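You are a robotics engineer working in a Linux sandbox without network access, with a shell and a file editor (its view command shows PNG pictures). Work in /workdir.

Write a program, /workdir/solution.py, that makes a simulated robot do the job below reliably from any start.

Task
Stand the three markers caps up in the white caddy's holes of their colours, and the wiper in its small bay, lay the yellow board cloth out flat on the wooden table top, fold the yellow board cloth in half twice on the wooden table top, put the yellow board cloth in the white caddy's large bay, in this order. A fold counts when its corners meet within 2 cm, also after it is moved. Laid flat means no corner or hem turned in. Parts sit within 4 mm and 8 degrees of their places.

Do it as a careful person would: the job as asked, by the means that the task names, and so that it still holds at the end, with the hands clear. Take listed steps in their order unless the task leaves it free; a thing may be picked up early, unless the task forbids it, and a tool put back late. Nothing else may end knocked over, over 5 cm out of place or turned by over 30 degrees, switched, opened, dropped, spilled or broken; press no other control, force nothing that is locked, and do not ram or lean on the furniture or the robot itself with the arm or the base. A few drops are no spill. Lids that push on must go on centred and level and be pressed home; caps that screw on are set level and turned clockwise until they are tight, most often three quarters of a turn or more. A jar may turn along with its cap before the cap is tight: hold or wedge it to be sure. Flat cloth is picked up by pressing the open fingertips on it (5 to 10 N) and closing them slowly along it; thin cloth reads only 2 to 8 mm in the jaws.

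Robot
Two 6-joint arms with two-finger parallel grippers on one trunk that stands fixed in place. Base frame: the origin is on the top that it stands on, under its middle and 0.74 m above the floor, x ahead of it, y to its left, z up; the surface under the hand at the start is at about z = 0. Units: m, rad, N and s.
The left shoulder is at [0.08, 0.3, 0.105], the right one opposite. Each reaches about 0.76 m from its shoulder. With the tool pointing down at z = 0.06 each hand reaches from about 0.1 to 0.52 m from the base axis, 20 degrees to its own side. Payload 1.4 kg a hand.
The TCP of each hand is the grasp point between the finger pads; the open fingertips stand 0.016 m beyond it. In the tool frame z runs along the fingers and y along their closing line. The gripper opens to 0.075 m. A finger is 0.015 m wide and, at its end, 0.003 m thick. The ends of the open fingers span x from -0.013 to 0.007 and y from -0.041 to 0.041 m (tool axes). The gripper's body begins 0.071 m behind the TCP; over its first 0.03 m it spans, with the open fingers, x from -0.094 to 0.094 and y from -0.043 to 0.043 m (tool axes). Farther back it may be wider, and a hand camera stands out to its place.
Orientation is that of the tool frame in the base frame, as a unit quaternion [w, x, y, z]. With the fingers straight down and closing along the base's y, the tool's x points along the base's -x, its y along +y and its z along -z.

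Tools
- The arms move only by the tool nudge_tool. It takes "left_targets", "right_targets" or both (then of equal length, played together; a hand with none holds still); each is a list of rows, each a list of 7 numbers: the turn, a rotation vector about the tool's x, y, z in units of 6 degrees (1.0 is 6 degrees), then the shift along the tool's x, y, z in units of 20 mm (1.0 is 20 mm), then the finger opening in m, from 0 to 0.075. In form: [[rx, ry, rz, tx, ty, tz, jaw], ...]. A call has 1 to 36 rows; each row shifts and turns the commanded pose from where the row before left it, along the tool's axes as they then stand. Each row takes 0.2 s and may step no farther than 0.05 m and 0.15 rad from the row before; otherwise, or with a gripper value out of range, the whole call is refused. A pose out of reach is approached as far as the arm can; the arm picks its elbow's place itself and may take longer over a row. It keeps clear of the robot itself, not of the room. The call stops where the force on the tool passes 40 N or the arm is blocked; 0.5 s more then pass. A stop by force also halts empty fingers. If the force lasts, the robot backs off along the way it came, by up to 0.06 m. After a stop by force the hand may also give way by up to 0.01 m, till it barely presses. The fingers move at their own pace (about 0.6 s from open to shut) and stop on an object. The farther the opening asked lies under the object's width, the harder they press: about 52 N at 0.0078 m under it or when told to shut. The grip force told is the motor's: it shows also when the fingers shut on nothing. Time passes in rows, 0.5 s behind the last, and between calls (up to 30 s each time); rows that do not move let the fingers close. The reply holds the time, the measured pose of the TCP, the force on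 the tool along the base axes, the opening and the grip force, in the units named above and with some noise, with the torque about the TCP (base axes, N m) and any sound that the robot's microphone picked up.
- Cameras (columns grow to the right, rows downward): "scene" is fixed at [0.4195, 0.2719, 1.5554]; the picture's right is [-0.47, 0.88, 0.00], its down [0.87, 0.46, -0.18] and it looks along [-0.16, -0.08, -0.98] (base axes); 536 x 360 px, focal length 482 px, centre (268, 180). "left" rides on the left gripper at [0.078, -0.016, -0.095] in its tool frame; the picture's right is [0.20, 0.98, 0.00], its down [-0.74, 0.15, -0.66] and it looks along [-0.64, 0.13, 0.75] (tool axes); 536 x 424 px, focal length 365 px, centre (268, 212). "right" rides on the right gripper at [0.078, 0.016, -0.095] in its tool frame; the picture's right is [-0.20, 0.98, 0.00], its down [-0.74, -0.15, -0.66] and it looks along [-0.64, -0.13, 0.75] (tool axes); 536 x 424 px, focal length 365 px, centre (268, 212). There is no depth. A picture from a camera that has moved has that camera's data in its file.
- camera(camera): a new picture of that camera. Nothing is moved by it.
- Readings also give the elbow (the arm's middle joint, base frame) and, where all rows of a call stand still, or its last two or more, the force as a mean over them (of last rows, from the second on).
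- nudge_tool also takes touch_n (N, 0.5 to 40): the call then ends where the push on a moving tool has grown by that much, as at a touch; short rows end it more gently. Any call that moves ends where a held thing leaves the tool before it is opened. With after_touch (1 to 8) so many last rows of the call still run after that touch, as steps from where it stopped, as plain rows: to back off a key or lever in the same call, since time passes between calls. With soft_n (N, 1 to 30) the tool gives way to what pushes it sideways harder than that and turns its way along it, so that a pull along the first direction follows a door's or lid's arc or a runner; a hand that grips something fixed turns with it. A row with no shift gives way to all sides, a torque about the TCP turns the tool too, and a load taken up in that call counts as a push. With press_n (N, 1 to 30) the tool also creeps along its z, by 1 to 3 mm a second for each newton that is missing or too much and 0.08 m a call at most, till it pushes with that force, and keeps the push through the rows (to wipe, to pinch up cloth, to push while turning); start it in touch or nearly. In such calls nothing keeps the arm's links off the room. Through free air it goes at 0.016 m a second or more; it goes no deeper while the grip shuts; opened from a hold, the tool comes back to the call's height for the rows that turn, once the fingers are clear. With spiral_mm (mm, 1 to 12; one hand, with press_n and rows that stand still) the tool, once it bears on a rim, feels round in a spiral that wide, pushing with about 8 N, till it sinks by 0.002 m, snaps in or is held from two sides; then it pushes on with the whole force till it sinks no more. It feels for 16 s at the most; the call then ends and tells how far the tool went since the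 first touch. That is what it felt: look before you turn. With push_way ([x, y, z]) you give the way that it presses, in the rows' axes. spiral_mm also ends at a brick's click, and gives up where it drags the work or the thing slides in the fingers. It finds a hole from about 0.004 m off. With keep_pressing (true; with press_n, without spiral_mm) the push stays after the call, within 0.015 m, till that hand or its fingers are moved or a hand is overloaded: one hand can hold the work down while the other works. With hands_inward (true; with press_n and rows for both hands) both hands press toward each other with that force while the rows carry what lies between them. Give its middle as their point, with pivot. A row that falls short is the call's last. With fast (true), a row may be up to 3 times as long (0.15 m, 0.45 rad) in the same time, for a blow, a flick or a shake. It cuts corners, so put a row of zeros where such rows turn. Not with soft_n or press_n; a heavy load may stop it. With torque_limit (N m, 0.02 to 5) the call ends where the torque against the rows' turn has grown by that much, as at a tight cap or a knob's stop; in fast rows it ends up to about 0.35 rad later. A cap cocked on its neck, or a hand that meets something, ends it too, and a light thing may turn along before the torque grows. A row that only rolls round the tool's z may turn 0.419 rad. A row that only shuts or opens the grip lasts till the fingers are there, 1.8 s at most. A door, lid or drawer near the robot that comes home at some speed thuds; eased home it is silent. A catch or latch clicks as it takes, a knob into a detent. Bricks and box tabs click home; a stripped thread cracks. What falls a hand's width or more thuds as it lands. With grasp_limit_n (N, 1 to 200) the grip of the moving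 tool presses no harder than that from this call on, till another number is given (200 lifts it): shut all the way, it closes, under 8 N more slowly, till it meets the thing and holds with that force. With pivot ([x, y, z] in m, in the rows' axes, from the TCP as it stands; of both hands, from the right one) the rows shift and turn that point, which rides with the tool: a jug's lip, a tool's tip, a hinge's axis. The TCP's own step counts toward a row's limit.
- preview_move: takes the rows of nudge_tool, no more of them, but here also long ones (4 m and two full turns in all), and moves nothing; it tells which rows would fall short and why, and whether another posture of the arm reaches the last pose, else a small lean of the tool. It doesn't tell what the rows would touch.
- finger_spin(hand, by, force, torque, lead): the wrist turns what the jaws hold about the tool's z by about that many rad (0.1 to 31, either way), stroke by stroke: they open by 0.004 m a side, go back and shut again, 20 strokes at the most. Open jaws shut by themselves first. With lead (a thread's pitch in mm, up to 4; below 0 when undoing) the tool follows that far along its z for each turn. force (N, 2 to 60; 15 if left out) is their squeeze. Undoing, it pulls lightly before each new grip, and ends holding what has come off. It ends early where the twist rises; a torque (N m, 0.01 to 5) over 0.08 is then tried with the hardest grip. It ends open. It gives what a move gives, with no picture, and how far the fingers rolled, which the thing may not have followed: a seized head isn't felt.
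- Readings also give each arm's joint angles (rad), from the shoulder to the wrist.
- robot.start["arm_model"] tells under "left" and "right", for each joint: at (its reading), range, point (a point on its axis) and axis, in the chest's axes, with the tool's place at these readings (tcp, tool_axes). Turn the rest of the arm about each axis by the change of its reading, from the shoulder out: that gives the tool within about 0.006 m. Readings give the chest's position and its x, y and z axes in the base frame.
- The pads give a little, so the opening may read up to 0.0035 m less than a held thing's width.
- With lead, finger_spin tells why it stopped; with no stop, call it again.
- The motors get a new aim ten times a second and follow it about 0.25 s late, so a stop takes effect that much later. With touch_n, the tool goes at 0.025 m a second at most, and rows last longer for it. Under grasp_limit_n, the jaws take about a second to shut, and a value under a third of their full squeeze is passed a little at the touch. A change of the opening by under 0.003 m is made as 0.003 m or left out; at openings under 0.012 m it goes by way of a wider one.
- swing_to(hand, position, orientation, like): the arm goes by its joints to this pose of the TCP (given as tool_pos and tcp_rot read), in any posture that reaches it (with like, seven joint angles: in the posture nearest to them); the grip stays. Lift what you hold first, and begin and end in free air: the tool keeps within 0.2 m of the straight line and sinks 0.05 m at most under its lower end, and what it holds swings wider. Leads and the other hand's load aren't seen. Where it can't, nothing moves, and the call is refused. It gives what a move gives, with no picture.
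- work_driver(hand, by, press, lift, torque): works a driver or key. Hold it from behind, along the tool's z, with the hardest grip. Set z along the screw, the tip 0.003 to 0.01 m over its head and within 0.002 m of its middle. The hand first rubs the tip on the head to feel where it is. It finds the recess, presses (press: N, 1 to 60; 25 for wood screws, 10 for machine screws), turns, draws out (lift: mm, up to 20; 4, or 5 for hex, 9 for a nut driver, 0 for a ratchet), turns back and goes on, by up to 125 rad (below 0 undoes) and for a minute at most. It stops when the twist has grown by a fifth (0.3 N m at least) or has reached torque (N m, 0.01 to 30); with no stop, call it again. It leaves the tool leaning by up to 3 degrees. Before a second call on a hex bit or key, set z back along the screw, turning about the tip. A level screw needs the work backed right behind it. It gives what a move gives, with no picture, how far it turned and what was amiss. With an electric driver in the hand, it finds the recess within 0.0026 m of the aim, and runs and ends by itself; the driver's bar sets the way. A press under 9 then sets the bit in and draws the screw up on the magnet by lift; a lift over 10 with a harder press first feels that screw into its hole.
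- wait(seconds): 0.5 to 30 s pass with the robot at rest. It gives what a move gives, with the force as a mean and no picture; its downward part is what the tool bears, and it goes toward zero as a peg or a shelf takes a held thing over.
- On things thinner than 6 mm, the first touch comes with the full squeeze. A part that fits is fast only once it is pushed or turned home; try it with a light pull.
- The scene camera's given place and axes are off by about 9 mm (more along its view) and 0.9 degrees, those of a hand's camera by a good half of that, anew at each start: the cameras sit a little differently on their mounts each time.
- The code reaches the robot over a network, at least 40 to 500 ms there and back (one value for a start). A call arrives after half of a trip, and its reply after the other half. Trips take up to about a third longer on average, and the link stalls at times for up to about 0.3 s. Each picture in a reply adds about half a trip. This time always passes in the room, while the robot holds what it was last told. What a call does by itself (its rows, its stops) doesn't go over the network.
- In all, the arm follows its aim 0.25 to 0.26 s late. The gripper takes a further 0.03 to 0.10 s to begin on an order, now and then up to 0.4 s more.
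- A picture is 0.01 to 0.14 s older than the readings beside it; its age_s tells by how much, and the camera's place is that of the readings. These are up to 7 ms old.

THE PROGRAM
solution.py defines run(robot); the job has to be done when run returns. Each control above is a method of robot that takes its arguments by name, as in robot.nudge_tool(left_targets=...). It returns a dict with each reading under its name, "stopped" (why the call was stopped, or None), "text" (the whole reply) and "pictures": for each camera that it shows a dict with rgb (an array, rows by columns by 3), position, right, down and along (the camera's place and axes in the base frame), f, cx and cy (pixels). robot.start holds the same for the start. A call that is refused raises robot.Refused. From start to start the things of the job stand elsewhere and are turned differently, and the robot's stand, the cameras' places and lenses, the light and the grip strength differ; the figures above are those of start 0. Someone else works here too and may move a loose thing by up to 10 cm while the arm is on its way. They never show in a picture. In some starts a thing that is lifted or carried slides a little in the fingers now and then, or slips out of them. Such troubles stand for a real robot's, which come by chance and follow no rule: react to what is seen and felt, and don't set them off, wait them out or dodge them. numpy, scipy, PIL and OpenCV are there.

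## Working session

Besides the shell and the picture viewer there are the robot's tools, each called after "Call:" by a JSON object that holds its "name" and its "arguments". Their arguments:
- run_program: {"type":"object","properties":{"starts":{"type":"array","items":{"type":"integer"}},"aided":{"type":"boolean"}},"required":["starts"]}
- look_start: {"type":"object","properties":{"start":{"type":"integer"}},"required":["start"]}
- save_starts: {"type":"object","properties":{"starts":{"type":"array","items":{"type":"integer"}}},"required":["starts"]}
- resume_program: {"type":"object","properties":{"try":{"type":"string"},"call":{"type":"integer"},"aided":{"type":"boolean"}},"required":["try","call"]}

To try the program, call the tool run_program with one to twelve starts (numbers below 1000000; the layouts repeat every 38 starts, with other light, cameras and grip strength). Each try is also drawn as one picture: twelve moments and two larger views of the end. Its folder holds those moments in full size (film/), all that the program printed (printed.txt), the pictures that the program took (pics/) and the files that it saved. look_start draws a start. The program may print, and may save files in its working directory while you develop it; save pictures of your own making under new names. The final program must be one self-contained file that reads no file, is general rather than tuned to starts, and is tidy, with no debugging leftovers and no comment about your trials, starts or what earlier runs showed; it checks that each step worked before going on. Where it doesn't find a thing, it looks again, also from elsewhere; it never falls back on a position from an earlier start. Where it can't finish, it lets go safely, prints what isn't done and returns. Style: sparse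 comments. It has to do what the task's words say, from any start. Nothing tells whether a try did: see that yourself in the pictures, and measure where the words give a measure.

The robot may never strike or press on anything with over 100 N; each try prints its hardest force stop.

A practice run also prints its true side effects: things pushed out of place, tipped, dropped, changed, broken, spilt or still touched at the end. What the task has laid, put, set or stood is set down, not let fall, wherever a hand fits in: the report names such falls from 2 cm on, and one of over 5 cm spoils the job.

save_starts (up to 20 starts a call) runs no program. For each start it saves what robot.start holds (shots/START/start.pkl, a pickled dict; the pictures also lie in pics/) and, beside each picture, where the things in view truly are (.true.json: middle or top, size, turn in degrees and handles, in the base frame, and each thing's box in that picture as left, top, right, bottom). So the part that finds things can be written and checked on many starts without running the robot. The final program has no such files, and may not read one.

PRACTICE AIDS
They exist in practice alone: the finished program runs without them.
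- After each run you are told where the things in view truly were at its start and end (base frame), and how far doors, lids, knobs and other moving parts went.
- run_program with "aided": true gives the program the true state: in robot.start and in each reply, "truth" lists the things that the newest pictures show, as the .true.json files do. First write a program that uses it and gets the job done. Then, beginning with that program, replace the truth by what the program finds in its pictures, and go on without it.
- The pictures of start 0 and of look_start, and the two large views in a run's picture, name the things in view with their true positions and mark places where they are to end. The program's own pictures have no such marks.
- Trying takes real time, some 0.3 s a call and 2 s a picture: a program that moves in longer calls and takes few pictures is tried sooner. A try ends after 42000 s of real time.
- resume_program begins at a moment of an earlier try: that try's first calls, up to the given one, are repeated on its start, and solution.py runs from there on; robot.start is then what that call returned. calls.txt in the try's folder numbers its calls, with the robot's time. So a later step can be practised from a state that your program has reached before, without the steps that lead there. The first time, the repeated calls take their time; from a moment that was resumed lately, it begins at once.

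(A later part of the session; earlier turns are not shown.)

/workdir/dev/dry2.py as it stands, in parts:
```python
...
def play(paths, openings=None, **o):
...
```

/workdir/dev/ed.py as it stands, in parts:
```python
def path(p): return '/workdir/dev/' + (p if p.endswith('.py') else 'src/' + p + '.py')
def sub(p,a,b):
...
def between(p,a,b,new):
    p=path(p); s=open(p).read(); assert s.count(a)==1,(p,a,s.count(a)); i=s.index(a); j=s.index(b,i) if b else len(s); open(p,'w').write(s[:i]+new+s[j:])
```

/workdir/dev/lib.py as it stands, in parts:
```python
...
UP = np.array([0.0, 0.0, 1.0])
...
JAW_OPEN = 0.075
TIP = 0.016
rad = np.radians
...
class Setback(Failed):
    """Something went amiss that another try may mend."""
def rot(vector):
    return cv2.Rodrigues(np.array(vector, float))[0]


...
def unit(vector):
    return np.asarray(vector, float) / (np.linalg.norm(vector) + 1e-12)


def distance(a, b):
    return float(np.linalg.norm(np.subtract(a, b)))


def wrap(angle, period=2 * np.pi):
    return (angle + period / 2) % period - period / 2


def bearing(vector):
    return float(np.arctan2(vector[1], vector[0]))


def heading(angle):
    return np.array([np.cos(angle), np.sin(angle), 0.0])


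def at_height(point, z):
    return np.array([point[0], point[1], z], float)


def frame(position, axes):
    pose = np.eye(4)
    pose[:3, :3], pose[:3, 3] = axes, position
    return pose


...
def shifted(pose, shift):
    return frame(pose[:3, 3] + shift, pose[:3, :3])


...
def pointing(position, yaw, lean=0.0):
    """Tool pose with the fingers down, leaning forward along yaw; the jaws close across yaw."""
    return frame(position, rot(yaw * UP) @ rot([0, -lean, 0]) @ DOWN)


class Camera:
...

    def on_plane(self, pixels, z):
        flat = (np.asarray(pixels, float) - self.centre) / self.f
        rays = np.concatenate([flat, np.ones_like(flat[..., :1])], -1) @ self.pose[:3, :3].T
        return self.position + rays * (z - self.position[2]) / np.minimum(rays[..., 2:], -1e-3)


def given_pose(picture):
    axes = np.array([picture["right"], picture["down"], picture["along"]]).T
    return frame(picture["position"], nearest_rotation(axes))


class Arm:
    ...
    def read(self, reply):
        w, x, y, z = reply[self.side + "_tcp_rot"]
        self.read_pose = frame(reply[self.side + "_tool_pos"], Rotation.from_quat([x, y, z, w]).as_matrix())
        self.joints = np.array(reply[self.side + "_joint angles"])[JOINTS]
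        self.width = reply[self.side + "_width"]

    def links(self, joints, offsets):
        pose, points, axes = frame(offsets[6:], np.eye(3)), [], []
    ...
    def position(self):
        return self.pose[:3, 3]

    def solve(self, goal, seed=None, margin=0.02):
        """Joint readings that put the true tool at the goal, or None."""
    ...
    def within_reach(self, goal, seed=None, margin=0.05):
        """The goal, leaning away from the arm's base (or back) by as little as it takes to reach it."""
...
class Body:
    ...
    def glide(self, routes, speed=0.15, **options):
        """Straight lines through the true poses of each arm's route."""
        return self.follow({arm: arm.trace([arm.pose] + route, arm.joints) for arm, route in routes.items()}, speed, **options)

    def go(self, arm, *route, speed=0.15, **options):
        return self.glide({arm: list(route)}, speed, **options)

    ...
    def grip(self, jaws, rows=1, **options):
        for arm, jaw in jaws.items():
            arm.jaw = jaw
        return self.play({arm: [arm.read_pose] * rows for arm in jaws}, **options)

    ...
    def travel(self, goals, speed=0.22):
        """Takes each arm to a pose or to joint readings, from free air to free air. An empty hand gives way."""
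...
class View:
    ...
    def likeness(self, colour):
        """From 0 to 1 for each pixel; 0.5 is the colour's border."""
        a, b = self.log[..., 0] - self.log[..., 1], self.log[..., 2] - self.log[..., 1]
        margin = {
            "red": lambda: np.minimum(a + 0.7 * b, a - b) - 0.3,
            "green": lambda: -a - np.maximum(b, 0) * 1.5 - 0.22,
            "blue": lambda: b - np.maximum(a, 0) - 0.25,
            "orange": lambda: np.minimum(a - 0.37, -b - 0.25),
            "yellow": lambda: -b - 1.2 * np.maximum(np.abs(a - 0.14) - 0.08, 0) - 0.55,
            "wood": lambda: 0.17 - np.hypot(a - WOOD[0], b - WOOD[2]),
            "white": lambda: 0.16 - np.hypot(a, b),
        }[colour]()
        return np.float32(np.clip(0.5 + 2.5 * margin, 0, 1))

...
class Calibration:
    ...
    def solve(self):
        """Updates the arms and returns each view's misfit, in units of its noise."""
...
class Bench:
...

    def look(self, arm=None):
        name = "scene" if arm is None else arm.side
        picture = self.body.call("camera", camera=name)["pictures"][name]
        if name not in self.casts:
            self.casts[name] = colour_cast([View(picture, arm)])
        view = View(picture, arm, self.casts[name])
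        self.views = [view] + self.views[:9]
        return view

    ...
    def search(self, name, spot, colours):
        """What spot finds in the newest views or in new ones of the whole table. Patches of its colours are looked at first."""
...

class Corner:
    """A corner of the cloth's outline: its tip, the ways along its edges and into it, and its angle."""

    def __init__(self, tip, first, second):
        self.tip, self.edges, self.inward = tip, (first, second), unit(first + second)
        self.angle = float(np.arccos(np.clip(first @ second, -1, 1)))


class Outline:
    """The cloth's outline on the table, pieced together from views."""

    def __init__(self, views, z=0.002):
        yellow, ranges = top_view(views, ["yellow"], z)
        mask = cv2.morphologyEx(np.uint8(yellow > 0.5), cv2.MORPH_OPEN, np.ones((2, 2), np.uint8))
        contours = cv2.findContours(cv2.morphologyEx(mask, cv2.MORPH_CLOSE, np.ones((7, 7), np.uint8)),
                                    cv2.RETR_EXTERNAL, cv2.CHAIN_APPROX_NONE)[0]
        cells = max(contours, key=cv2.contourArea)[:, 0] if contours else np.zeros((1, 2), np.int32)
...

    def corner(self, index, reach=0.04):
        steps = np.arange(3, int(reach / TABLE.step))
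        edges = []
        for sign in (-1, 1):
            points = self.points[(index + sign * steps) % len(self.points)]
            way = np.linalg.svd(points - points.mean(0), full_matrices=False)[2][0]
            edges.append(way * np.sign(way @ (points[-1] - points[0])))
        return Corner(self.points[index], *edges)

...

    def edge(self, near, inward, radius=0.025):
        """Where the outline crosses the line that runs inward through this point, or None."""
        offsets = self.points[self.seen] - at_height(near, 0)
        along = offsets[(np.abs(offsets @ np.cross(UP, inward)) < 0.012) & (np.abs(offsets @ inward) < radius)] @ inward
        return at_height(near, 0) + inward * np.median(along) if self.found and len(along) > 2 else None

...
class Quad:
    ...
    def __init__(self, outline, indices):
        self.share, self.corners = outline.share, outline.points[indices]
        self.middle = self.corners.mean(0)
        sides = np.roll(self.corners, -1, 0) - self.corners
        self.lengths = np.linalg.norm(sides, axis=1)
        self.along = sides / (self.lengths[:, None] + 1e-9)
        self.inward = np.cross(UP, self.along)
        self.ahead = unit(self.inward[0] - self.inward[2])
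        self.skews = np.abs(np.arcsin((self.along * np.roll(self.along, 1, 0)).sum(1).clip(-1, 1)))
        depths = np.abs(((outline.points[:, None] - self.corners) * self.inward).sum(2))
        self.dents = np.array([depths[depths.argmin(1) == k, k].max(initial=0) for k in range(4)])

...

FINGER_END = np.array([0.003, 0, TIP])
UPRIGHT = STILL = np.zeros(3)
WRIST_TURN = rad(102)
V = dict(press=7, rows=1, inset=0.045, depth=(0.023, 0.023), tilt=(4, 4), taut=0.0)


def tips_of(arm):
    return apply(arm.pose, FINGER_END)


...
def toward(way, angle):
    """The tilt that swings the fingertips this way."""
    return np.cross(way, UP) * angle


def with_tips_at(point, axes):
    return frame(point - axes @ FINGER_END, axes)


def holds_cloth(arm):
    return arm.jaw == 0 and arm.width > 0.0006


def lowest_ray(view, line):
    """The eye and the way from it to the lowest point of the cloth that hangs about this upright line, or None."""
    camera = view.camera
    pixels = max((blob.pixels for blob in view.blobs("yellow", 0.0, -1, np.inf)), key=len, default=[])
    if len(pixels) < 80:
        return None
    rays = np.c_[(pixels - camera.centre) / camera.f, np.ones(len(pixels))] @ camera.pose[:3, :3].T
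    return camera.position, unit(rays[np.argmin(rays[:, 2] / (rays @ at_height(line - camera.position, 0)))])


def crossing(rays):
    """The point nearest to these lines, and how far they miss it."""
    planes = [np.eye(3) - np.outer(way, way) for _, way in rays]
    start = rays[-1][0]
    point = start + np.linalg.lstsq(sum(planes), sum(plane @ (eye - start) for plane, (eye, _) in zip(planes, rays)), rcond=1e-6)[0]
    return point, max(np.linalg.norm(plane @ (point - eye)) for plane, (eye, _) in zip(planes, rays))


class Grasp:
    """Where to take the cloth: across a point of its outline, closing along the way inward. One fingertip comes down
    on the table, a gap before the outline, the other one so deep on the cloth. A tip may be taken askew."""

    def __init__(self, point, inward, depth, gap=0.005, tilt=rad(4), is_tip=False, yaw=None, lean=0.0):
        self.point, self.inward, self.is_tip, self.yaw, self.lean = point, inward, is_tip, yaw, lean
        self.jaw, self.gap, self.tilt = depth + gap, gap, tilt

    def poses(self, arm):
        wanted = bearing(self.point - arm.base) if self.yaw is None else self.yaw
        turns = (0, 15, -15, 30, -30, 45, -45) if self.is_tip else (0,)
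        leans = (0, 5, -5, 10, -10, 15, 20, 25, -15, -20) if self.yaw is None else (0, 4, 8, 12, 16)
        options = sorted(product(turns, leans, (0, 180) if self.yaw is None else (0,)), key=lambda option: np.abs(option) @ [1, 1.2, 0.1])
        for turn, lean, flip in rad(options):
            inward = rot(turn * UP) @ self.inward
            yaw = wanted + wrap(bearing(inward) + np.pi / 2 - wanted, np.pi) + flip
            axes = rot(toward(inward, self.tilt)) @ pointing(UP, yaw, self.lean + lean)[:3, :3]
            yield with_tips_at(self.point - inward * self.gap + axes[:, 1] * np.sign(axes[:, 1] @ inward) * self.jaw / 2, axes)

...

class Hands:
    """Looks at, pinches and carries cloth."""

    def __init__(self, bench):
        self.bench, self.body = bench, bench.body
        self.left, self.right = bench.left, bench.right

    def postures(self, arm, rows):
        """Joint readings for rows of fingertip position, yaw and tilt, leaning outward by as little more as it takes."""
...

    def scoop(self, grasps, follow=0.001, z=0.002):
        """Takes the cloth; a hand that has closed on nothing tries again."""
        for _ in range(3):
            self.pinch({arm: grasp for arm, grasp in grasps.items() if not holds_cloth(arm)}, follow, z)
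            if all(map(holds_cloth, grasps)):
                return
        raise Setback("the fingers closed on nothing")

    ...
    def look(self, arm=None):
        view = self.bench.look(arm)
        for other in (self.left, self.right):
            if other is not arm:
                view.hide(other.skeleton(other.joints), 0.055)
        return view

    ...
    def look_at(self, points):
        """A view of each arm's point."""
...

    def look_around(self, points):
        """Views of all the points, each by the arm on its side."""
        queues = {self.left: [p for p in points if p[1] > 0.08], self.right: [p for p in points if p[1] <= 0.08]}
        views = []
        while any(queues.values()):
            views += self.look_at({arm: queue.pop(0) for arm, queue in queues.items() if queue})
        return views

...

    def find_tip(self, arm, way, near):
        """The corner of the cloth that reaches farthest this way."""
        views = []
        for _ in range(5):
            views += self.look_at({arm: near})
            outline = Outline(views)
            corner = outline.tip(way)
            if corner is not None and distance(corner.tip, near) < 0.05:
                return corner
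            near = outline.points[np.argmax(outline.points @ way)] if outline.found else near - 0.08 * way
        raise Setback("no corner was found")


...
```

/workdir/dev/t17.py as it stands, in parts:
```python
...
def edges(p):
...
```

```bash
cd /workdir; cat dev/src/g_parts.py; nproc; free -g | head -2; du -sh runs; df -h . | tail -1
```

```text
MARKER_GRIP, MARKER_LEAN, WIPER_LEAN = 0.097, rad(20), rad(14)
SIDEWAYS = np.array([-0.7, 0.5, 1.5, 1.0, 0.4, 1.3])


def marker_grasp(marker, along=MARKER_GRIP, flip=0.0, lean=MARKER_LEAN):
    return marker @ pointing([along, 0, MARKER_RADIUS], np.pi + flip, lean)


def upright(foot, held, yaw):
    """The tool pose, pointing along yaw, that stands the held marker on this spot."""
    axes = pointing(foot, yaw + np.pi, MARKER_LEAN - np.pi / 2)[:3, :3]
    tilt = np.cross(axes @ held[:3, 0], UP)
    axes = rot(unit(tilt) * np.arcsin(np.linalg.norm(tilt))) @ axes
    return frame(foot - axes @ held[:3, 3], axes)


def wiper_grasp(wiper):
    return wiper @ pointing([-0.01, 0, 0.031], 0.0, WIPER_LEAN)


def above(pose, *heights):
    return [shifted(pose, height * UP) for height in heights]


class Parts:
    """Puts the markers and the wiper into the caddy with the left hand."""

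    def __init__(self, bench):
        self.bench, self.body, self.arm = bench, bench.body, bench.left
        self.taken_at = None

    def lower(self, goal, force=6):
        """Goes to the goal unless something is in the way; tells how far above it the tool stopped."""
        self.body.go(self.arm, goal, speed=0.04, touch_n=force)
        return self.arm.position[2] - goal[2, 3]

    def take(self, grasp, width):
        self.body.settle(self.arm, shifted(grasp, 0.02 * UP), 0.002, 2)
        if self.lower(grasp) > 0.006:
            raise Setback("something is in the way")
        self.body.grip({self.arm: 0.0})
        self.taken_at = self.arm.pose
        if abs(self.arm.width - width) > 0.0045:
            raise Setback("the grip missed")

    def release(self, jaw):
        self.body.grip({self.arm: min(jaw, JAW_OPEN)})
        self.arm.load, self.taken_at = np.zeros((0, 3)), None

    def put_back(self):
        """Sets whatever is still held down where it came from."""
        arm = self.arm
        if self.taken_at is not None and arm.width > 0.008:
            with suppress(Setback):
                if distance(arm.position, self.taken_at[:3, 3]) > 0.02:
                    self.body.travel({arm: shifted(self.taken_at, 0.05 * UP)})
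                    self.lower(self.taken_at)
        self.release(max(arm.width + 0.018, 0.036))

    def repeat(self, name, move, is_done):
        for _ in range(6):
            try:
                move()
                if is_done():
                    return
            except Setback:
                self.put_back()
            self.bench.views = []
            self.bench.look()
        raise Failed(f"the {name} could not be put in its place")

    def find_marker(self, colour):
        bench = self.bench
        marker = bench.search(f"{colour} marker", lambda view: rough_marker(view, colour, bench.caddy), [colour])
        self.arm.jaw = JAW_OPEN
        view = bench.look_over(self.arm, apply(marker, [MARKER_LENGTH / 2, 0, 0]))
        return lying(partial(rough_marker, view, colour, bench.caddy), partial(fit_marker, view, colour))

    def take_marker(self, colour, marker, *how):
        """Returns the marker's pose in the hand."""
        arm = self.arm
        arm.jaw = 0.036
        self.body.go(arm, *above(marker_grasp(marker, *how), 0.07, 0.028))
        fit = fit_marker(self.bench.look(arm), colour, marker, NEARBY)
        if fit.share < 0.55:
            raise Setback("the marker has moved")
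        self.take(marker_grasp(fit.pose, *how), 2 * MARKER_RADIUS)
        held = inverse(arm.pose) @ fit.pose
        axis = unit(held[:3, 0] * [1, 0, 1])
        arm.load = held[None, :3, 3]
        return frame(held[:3, 3] * [1, 0, 1], np.c_[axis, [0, 1, 0], np.cross(axis, [0, 1, 0])])

    def free_places(self):
        """Poses on the bare table in which a marker is easy to take, the roomiest first."""
        self.bench.look()
        room = np.float32(ndimage.distance_transform_edt(top_view(self.bench.views[:2], ["wood"], 0.0)[0] > 0.5) * TABLE.step)
        axis = np.outer(np.linspace(0, MARKER_LENGTH, 8), [1, 0, 0])
        places = [flat_frame(*(self.arm.base + reach * heading(angle) + MARKER_GRIP * heading(angle + turn))[:2], angle + turn + np.pi, MARKER_RADIUS)
                  for turn in rad([0, 35, -35, 75, -75]) for angle in rad(np.arange(20, -61, -10)) for reach in (0.25, 0.29)]
        return sorted(places, key=lambda place: -min(sample(room, TABLE.to_cells(apply(place, axis))).min(), 0.04))

    def move_marker(self, colour, marker):
        """Lays a marker that lies awkwardly down again where it is easy to take."""
        arm, places = self.arm, self.free_places()
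        for lean, along, flip in product(rad([0, 15, -15, 30]), (0.067, 0.04, 0.1, 0.02), (0, np.pi)):
            if self.body.allows(arm, above(marker_grasp(marker, along, flip, lean), 0.07, 0.0)):
                goals = (marker_grasp(place, along, flip, lean) for place in places)
                goal = next((goal for goal in goals if arm.solve(shifted(goal, 0.05 * UP), margin=0.1) is not None), None)
                if goal is not None:
                    self.take_marker(colour, marker, along, flip, lean)
                    self.taken_at = goal
                    self.put_back()
                    self.bench.look_over(arm, goal[:3, 3])
                    return
        raise Setback("the marker cannot be reached")

    def pick_marker(self, colour):
        marker = self.find_marker(colour)
        if not self.body.allows(self.arm, above(marker_grasp(marker), 0.07, 0.0)):
            self.move_marker(colour, marker)
            marker = self.find_marker(colour)
        return self.take_marker(colour, marker)

    def hole_approach(self, hole, held):
        """The way to point, and the joint readings over the hole, that leave the wrist the most room."""
        arm, options = self.arm, []
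        square = bearing(self.bench.caddy[:3, 0])
        seed = SIDEWAYS + np.eye(6)[0] * bearing(hole - arm.base) * arm.axes[0, 2]
        for turn in rad(np.arange(-24, 49, 4)):
            ends = [arm.solve(upright(at_height(hole, z), held, square + turn), seed) for z in (0.11, 0.0, BLOCK_TOP + 0.025)]
            if all(joints is not None for joints in ends):
                room = min(np.minimum(ends - arm.limits[:, 0], arm.limits[:, 1] - ends).min(), 0.4)
                options.append((room - 0.4 * abs(turn), square + turn, ends[-1]))
        if not options:
            raise Setback("a hole is out of reach")
        return max(options, key=lambda option: option[0])[1:]

    def insert_marker(self, colour, held):
        bench, arm = self.bench, self.arm
        hole = HOLES[bench.hole_colours.index(colour)]
        yaw, joints = self.hole_approach(apply(bench.caddy, hole), held)
        self.body.travel({arm: joints})
        for _ in range(8):
            view = bench.look(arm)
            fit, caddy = held_marker(view, colour, held), bench.caddy_in(view)
            if arm.width < 0.012 or caddy is None:
                break
            held, mouth = fit.pose, apply(caddy, hole)
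            arm.load = held[None, :3, 3]
            goal = upright(mouth + UP * 0.007, held, yaw)
            if self.body.miss(arm, goal) > 0.0017 or abs(arm.position[2] - goal[2, 3]) > 0.005:
                self.body.settle(arm, goal)
            elif self.lower(shifted(goal, -UP * (BLOCK_TOP + 0.005)), 5) > 0.012:
                self.body.go(arm, shifted(goal, UP * 0.008), speed=0.06)
            else:
                self.release(0.046)
                self.body.posts.append(at_height(mouth, MARKER_LENGTH + BAY_FLOOR))
                self.body.go(arm, shifted(arm.pose, UP * 0.07))
                return
        raise Setback("the marker did not go in")

    def caddy_views(self, point):
        """Views of a point of the caddy: from where the hand is, then from two places before it."""
        yield self.bench.look(self.arm)
        self.arm.jaw = JAW_OPEN
        for turn in (0.0, -0.5):
            way = bearing(apply(self.bench.caddy, point) - self.arm.base) + turn
            yield self.bench.look_over(self.arm, apply(self.bench.caddy, point) - 0.13 * heading(way), way)

    def marker_stands(self, colour):
        foot = at_height(HOLES[self.bench.hole_colours.index(colour)], BAY_FLOOR)
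        for view in self.caddy_views(foot):
            guess = self.bench.caddy @ frame(foot, rot([0, -np.pi / 2, 0]))
            fit = fit_marker(view, colour, guess, [0, 0.05, 0.05, 0.003, 0.005, 0.005])
            if fit.count >= 20 and sample(view.likeness(colour), view.camera.project(apply(fit.pose, [[CAP_MIDDLE, 0, 0]]))) > 0.5:
                return True
        return False

    def stand_marker(self, colour):
        self.repeat(f"{colour} marker", lambda: self.insert_marker(colour, self.pick_marker(colour)), lambda: self.marker_stands(colour))

    def pick_wiper(self):
        """Returns the wiper's pose in the hand."""
        bench, arm = self.bench, self.arm
        wiper = bench.search("wiper", rough_wiper, ["orange"])
        arm.jaw = JAW_OPEN
        out = bearing(wiper[:3, 3] - arm.base)
        view = bench.look_over(arm, wiper[:3, 3], out + wrap(bearing(wiper[:3, 0]) - out, np.pi))
        wiper = lying(partial(rough_wiper, view), partial(fit_wiper, view))
        wiper = wiper @ flat_frame(0, 0, np.pi * (wiper[:3, 0] @ heading(out) < 0))
        arm.jaw = 0.057
        self.body.go(arm, shifted(wiper_grasp(wiper), 0.03 * UP))
        fit = fit_wiper(bench.look(arm), wiper, NEARBY)
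        if fit.share < 0.55:
            raise Setback("the wiper has moved")
        self.take(wiper_grasp(fit.pose), 2 * WIPER_HALF[1] - 0.002)
        held = inverse(arm.pose) @ fit.pose
        arm.load = apply(held, [[-WIPER_HALF[0], 0, 0], [WIPER_HALF[0], 0, 0]])
        return frame(held[:3, 3] * [1, 0, 1], pointing(UP, 0, WIPER_LEAN)[:3, :3].T)

    def seat_wiper(self, held):
        bench, arm, caddy = self.bench, self.arm, self.bench.caddy
        out = bearing(apply(caddy, SMALL_BAY) - arm.base) - bearing(caddy[:3, 0])
        seat = flat_frame(*SMALL_BAY[:2], np.sign(wrap(out)) * np.pi / 2, BAY_FLOOR)

        def over(height, aside=0.0):
            return caddy @ shifted(seat, [aside, 0, height]) @ inverse(held)

        self.body.go(arm, arm.within_reach(shifted(arm.pose, 0.06 * UP), arm.joints), arm.within_reach(over(0.05, 0.06)))
        self.body.go(arm, over(0.032, 0.006), speed=0.1)
        for attempt in range(10):
            view = bench.look(arm)
            if arm.width < 0.03:
                break
            held = fit_wiper(view, held, [0.01, 0.08, 0.01, 0.008, 0.002, 0.004], view.tool_camera).pose
            seen = bench.caddy_in(view)
            caddy = caddy if seen is None else seen
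            goal = over(0.017)
            if self.body.miss(arm, goal) > (0.0016, 0.0026)[attempt % 3 == 2] or abs(arm.position[2] - goal[2, 3]) > 0.005:
                self.body.settle(arm, goal, 0.0013, 2)
            elif self.lower(over(-0.003)) > 0.008:
                self.body.go(arm, shifted(goal, UP * 0.008), speed=0.06)
            else:
                self.release(arm.width + 0.009)
                self.press_home(over(WIPER_TOP - apply(inverse(held), FINGERTIP)[2]))
                self.body.go(arm, arm.within_reach(over(0.04, 0.05)))
                return
        raise Setback("the wiper did not go in")

    def press_home(self, touch):
        """Feels for the wiper's back with the fingertips, and rubs it to and fro if it stands proud."""
        arm = self.arm
        self.body.go(arm, shifted(touch, 0.016 * UP), speed=0.05)
        self.body.grip({arm: 0.024})
        if self.lower(shifted(touch, -0.002 * UP), 5) > 0.006:
            self.body.play({arm: [arm.read_pose @ frame([0, 0.005 * k, 0], np.eye(3)) for k in (1, 2, 1, 0, -1, -2, -1, 0)]}, press_n=4)
        is_proud = arm.position[2] - touch[2, 3] > 0.004
        self.body.go(arm, shifted(arm.pose, 0.03 * UP), speed=0.08)
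        if is_proud:
            raise Setback("the wiper stands proud")

    def wiper_sits(self):
        for view in self.caddy_views(SMALL_BAY):
            caddy = self.bench.caddy_in(view)
            if caddy is not None:
                seat = caddy @ flat_frame(*SMALL_BAY[:2], np.pi / 2, BAY_FLOOR)
                fit = fit_wiper(view, seat, [0.05, 0.05, 0.05, 0.004, 0.004, 0.004])
                if fit.count >= 20 and distance(fit.pose[:3, 3], seat[:3, 3]) < 0.007:
                    return True
        return False

    def stow_wiper(self):
        self.repeat("wiper", lambda: self.seat_wiper(self.pick_wiper()), self.wiper_sits)
2
               total        used        free      shared  buff/cache   available
Mem:               3           0           3           0           0           3
4.1G	runs
/dev/vda        252G  6.0G   76G   8% /
```

```bash
cd /workdir; cat > dev/e1.py <<'EOF'
import sys; sys.path.insert(0,'/workdir/dev'); from ed import *
sub('a_base','''        self.width = reply[self.side + "_width"]

    def links''','''        self.width, self.squeeze = reply[self.side + "_width"], reply[self.side + "_grasp_force"]

    def links''')
between('a_base','    def on_plane(self, pixels, z):','\n\ndef given_pose','''    def rays(self, pixels):
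        flat = (np.asarray(pixels, float) - self.centre) / self.f
        return np.concatenate([flat, np.ones_like(flat[..., :1])], -1) @ self.pose[:3, :3].T

    def on_plane(self, pixels, z):
        rays = self.rays(pixels)
        return self.position + rays * (z - self.position[2]) / np.minimum(rays[..., 2:], -1e-3)
''')
sub('a_base','''def frame(position, axes):''','''def crossing(lines):
    """The point nearest to these lines, each a point and a way, and how far they miss it."""
    planes, start = [np.eye(3) - np.outer(way, way) for _, way in lines], lines[-1][0]
    pull = sum(plane @ (point - start) for plane, (point, _) in zip(planes, lines))
    nearest = start + np.linalg.lstsq(sum(planes), pull, rcond=1e-6)[0]
    return nearest, max(np.linalg.norm(plane @ (nearest - point)) for plane, (point, _) in zip(planes, lines))


def frame(position, axes):''')
sub('c_vision','''            "wood": lambda''','''            "yellowish": lambda: np.minimum(2 * a - b - 0.4, -b - 0.2),
            "wood": lambda''')

between('h_outline','class Corner:','class Outline:','''class Corner:
    """A corner of the cloth's outline: its tip, the ways along its edges and into it, and where these edges would meet."""

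    def __init__(self, tip, lines):
        self.tip, self.edges, self.apex = tip, [way for _, way in lines], crossing(lines)[0]
        self.inward = unit(sum(self.edges))
        self.is_square = abs(self.edges[0] @ self.edges[1]) < 0.35


''')
between('h_outline','    def corner(self, index, reach=0.04):','    def edge(self','''    def stretch(self, index, steps):
        return (index + steps) % len(self.points)

    def inward(self, index):
        behind, ahead = self.points[self.stretch(index, np.array([-12, 12]))]
        return unit(np.cross(ahead - behind, UP))

    def corner(self, index, steps=range(3, 20)):
        lines = []
        for sign in (-1, 1):
            points = self.points[self.stretch(index, sign * np.array(steps))]
            way = np.linalg.svd(points - points.mean(0), full_matrices=False)[2][0]
            lines.append((points.mean(0), way * np.sign(way @ (points[-1] - points[0]))))
        return Corner(self.points[index], lines)

    def tip(self, way):
        """The corner that reaches farthest this way, or None if it is not in sight."""
        index = int(np.argmax(self.points @ way))
        return self.corner(index) if self.found and self.seen[self.stretch(index, np.arange(-4, 5))].all() else None

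    def apex(self, way):
        """The exact place of the square corner that reaches farthest this way, or None."""
        index = int(np.argmax(self.points @ way))
        corner = self.corner(index, range(5, 28))
        return corner.apex if self.found and corner.is_square and self.seen[self.stretch(index, np.arange(-28, 29))].all() else None

''')
sub('h_outline','def edge(self, near, inward, radius=0.025):','def edge(self, near, inward, radius=0.03):')
sub('h_outline','''        self.middle = self.corners.mean(0)
''','''        self.middle = self.corners.mean(0)
        self.blunts = np.array([distance(outline.corner(index, range(12, 36)).apex, outline.points[index]) for index in indices])
''')

between('i_hands','FINGER_END = np.array','def tips_of','''FINGER_END = np.array([0.003, 0, TIP])
UPRIGHT = STILL = np.zeros(3)
WRIST_TURN = rad(102)
V = dict(offset=0, sweep=0.012, depth2=0.031, gap2=0.005, tilt2=5, inset2=0.06, depth1=0.015)


''')
between('i_hands','def holds_cloth(arm):','class Hands:','''def holds_cloth(arm):
    return arm.jaw == 0 and arm.width > 0.0009 and arm.squeeze > 4


def hanging_tip(view, line):
    """Where the lowest point of the hanging cloth is seen, as far off as this upright line, and how wide the cloth looks
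    just above it; or None. Cloth seen at a glancing angle is as pale as wood, so only what is above the horizon counts."""
    camera = view.camera
    way, rays = at_height(line - camera.position, 0), camera.rays(np.dstack(np.indices(view.clear.shape)[::-1]))
    points = camera.position + rays * (way @ way / np.maximum(rays @ way, 1e-6))[..., None]
    aside = (points - line) @ np.cross(UP, unit(way))
    zone = (view.clear > 0.5) & (np.abs(aside) < 0.13) & (points[..., 2] > camera.position[2] - 0.004)
    labels, count = ndimage.label(zone & (view.likeness("yellowish") > 0.5))
    cloth = (labels > 0) & (np.bincount(labels[view.likeness("yellow") > 0.5], minlength=count + 1)[labels] >= 30)
    if not cloth.any():
        return None
    points, aside = points[cloth], aside[cloth]
    lowest = points[:, 2].argmin()
    band = (np.abs(points[:, 2] - points[lowest, 2] - 0.018) < 0.002) & (np.abs(aside - aside[lowest]) < 0.04)
    return points[lowest], np.ptp(aside[band]) if band.any() else 0.0


def edge_on(sights):
    """The yaw along which a flap looks narrowest, from ways that it was seen along and its widths."""
    yaws = rad(np.arange(0, 180, 5))
    shapes = np.abs(np.sin(yaws[:, None] - [bearing(way) for _, way, _ in sights])) + 0.15
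    return yaws[np.argmax(shapes @ [width for *_, width in sights] / np.linalg.norm(shapes, axis=1))]


class Grasp:
    """Where to take the cloth: across a point of its outline, closing along the way inward. One fingertip comes down
    on the table, a gap before the outline, the other one so deep on the cloth. With no yaw given it may close askew."""

    def __init__(self, point, inward, depth, gap=0.005, tilt=rad(5), yaw=None, lean=0.0):
        self.point, self.inward, self.yaw, self.lean = point, inward, yaw, lean
        self.jaw, self.gap, self.tilt = depth + gap, gap, tilt

    def poses(self, arm):
        out, is_free = unit(self.point - arm.base), self.yaw is None
        wanted = bearing(out) if is_free else self.yaw
        options = (product((0, 15, -15, 30, -30, 45, -45), (0, 5, -5, 10, -10, 15, 20, 25, -15, -20), (0, 2.5), (0, 180)) if is_free
                   else product([0], range(0, 25, 4), (0, 2.5), [0]))
        for turn, lean, ease, flip in rad(sorted(options, key=lambda option: np.abs(option) @ [1.5, 1.2, 4, 0.1])):
            inward = rot(turn * UP) @ self.inward
            yaw = wanted + wrap(bearing(inward) + np.pi / 2 - wanted, np.pi) + flip
            tilt = self.tilt - ease - rad(2) * (inward @ out)
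            axes = rot(toward(inward, tilt)) @ pointing(UP, yaw, self.lean + lean)[:3, :3]
            yield with_tips_at(self.point - inward * self.gap + axes[:, 1] * np.sign(axes[:, 1] @ inward) * self.jaw / 2, axes)


''')
between('i_hands','    def scoop(self','    def look(self, arm=None):','''    def scoop(self, grasps, z=0.002, follow=0.0):
        """Takes the cloth; a hand that has closed on nothing tries again, a little deeper.
        Returns the outline as the scene camera saw it just before."""
        missed, before = grasps, None
        for _ in range(3):
            poses = self.hover(missed, z)
            before = before or Outline([self.look()], z)
            self.pinch(missed, poses, follow)
            missed = {arm: grasp for arm, grasp in grasps.items() if not holds_cloth(arm)}
            if not missed:
                return before
            for grasp in missed.values():
                grasp.jaw += 0.004
        raise Setback("the fingers closed on nothing")

    def hover(self, grasps, z):
        """Brings the open hands over their grasps and looks where the outline is. Returns the poses to press in."""
        poses, hovers = {}, {}
        for arm, grasp in grasps.items():
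            for pose in grasp.poses(arm):
                hovers[arm] = arm.solve(shifted(pose, 0.028 * UP), margin=0.04)
                if hovers[arm] is not None and arm.solve(pose, hovers[arm]) is not None:
                    poses[arm], arm.jaw = pose, grasp.jaw
                    break
            else:
                raise Setback(f"the {arm.side} hand cannot reach the cloth")
        self.body.travel(hovers)
        for arm, grasp in grasps.items():
            point = Outline([self.look(arm)], z).edge(grasp.point, grasp.inward)
            if point is None:
                raise Setback("the cloth has moved")
            poses[arm], grasp.point = shifted(poses[arm], point - grasp.point), point
        return poses

    def pinch(self, grasps, poses, follow):
        """Presses the open fingertips down, closes them slowly, following inward meanwhile if asked, and lifts them a little."""
        body = self.body
        body.glide({arm: [shifted(pose, 0.01 * UP), shifted(pose, -0.003 * UP)] for arm, pose in poses.items()}, 0.07)
        press = dict(press_n=6, push_way=unit(sum(-pose[2, :3] for pose in poses.values())).tolist())
        body.grip({arm: arm.jaw for arm in poses}, 2, **press)
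        for arm, grasp in grasps.items():
            grasp.point = at_height(tips_of(arm), 0) + grasp.inward * ((grasp.point - tips_of(arm)) @ grasp.inward)
        shares = np.arange(1, 5) / 4 if follow else np.ones(1)
        stopped = body.play({arm: [shifted(arm.read_pose, grasp.inward * share * follow) for share in shares]
                             for arm, grasp in grasps.items()}, np.r_[1 - 0.8 * shares[:-1], 0], **press)
        for _ in range(3):
            stopped = stopped and body.grip({arm: 0.0 for arm in poses}, 2, **press)
        # Pressing leaves the aim far under the table top; a call of its own brings it back.
        lift = ((0.012, 0), (0.024, 0.002), (0.034, 0.007))
        body.play({arm: [shifted(arm.read_pose, height * UP + slack * grasp.inward * (not follow)) for height, slack in lift]
                   for arm, grasp in grasps.items()})

    def catch(self, arm, top):
        """Takes the lowest corner of the cloth that hangs from this point, with the jaws along its faces."""
        tip, out, sights, jammed = top - 0.35 * UP, bearing(top - arm.base), {}, np.inf
        arm.jaw = JAW_OPEN
        for count, turn in enumerate(rad([-35, 0, 35, 0] * 4)):
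            self.body.travel({arm: arm.within_reach(pointing(tip - 0.125 * heading(out + turn) + 0.025 * UP, out + turn, rad(75)))})
            view = self.look(arm)
            eye, seen, miss = view.camera.position, hanging_tip(view, tip), np.inf
            if seen is None or seen[0][2] < eye[2]:
                tip = tip + 0.07 * UP if seen is None else seen[0] - 0.04 * UP
            else:
                sights[turn] = (eye, unit(seen[0] - eye), seen[1])
                tip, miss = crossing([sight[:2] for sight in sights.values()]) if len(sights) > 1 else (seen[0], np.inf)
            tip = np.clip(tip, top - [0.12, 0.12, 0.42], top + [0.12, 0.12, -0.2])
            if len(sights) == 3 and miss < 0.006 + 0.0006 * count:
                yaws = [yaw for yaw in out + rad(np.arange(-55, 56, 5)) if abs(yaw - jammed) > 0.6]
                yaws.sort(key=lambda yaw, best=edge_on(sights.values()): abs(wrap(yaw - best, np.pi)))
                yaw = self.close_on(arm, tip, yaws)
                if holds_cloth(arm):
                    return
                sights, jammed = {}, yaw
        raise Setback("the hanging corner was not caught")

    def close_on(self, arm, tip, yaws):
        """Shuts the jaws on the hanging tip along the first yaw within reach, and returns that. Unless they hold it flat, they let go."""
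        for yaw in yaws:
            axes = pointing(UP, yaw, rad(80))[:3, :3]
            grasp, back = (frame(tip - axes @ [0.005, 0, offset], axes) for offset in (0.002, 0.1))
            if all(arm.solve(pose, margin=0.06) is not None for pose in (grasp, back)):
                self.body.travel({arm: back})
                self.body.go(arm, grasp, speed=0.08)
                self.body.play({arm: [arm.read_pose] * 4}, [0.75, 0.5, 0.25, 0])
                if not holds_cloth(arm) or arm.width > 0.0045:
                    self.body.grip({arm: JAW_OPEN})
                    self.body.go(arm, back)
                return yaw
        raise Setback("the hanging corner is out of reach")

''')
between('i_hands','    def look_around(self','    def find_tip','''    def look_around(self, points, divide=0.08):
        """Views of all the points, each by the arm on its side of the divide."""
        queues = {self.left: [p for p in points if p[1] > divide], self.right: [p for p in points if p[1] <= divide]}
        views = []
        while any(queues.values()):
            views += self.look_at({arm: queue.pop(0) for arm, queue in queues.items() if queue})
        return views

    def measure(self, points, z=0.002, divide=0.08):
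        """The cloth's whole outline. The looks begin at these points."""
        views, visited = self.look_around(points, divide), list(points)
        if not views or not Outline(views).found:
            self.look()
            self.bench.views = self.bench.views[:1]
            visited.append(self.bench.search("cloth", cloth_middle, ["yellow"]))
            views += self.look_around(visited[-1:], divide)
        for _ in range(5):
            outline = Outline(views, z)
            blind = outline.points[outline.ranges > 0.4]
            novelty = np.linalg.norm(blind[:, None] - visited, axis=2).min(1)
            if len(blind) < 12 or novelty.max() < 0.05:
                break
            visited.append(blind[np.argsort(novelty)[len(blind) * 3 // 4]])
            views += self.look_around(visited[-1:], divide)
        return Outline(views, z)

''')
EOF
python3 dev/e1.py; grep -h "spot" runs/052_*/log.txt | head -12; sed -n 1,60p dev/src/d_things.py | grep -n "BAY"
```

```text
  spot [329, 124, 0] 0.4980000000000005
  spot [329, 124, 0] 0.4980000000000005
  spot [325, 120, 0] 0.4940000000000005
  spot [329, 120, 0] 0.4980000000000005
  spot [329, 122, 0] 0.4980000000000005
  spot [330, 122, 0] 0.5
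  spot [329, 124, 0] 0.4980000000000005
  spot [327, 128, 0] 0.4960000000000005
  spot [329, 122, 0] 0.4980000000000005
  spot [330, 122, 0] 0.5
  spot [330, 120, 0] 0.5
  spot [327, 128, 0] 0.4960000000000005
4:RIM_TOP, DECK_TOP, BLOCK_TOP, BAY_FLOOR = 0.0264, 0.0151, 0.05, 0.005
5:LARGE_BAY, BAY_HALF = np.array([0.0565, 0.0, BAY_FLOOR]), 0.093
6:SMALL_BAY = np.array([-0.0729, 0.0, BAY_FLOOR])
```

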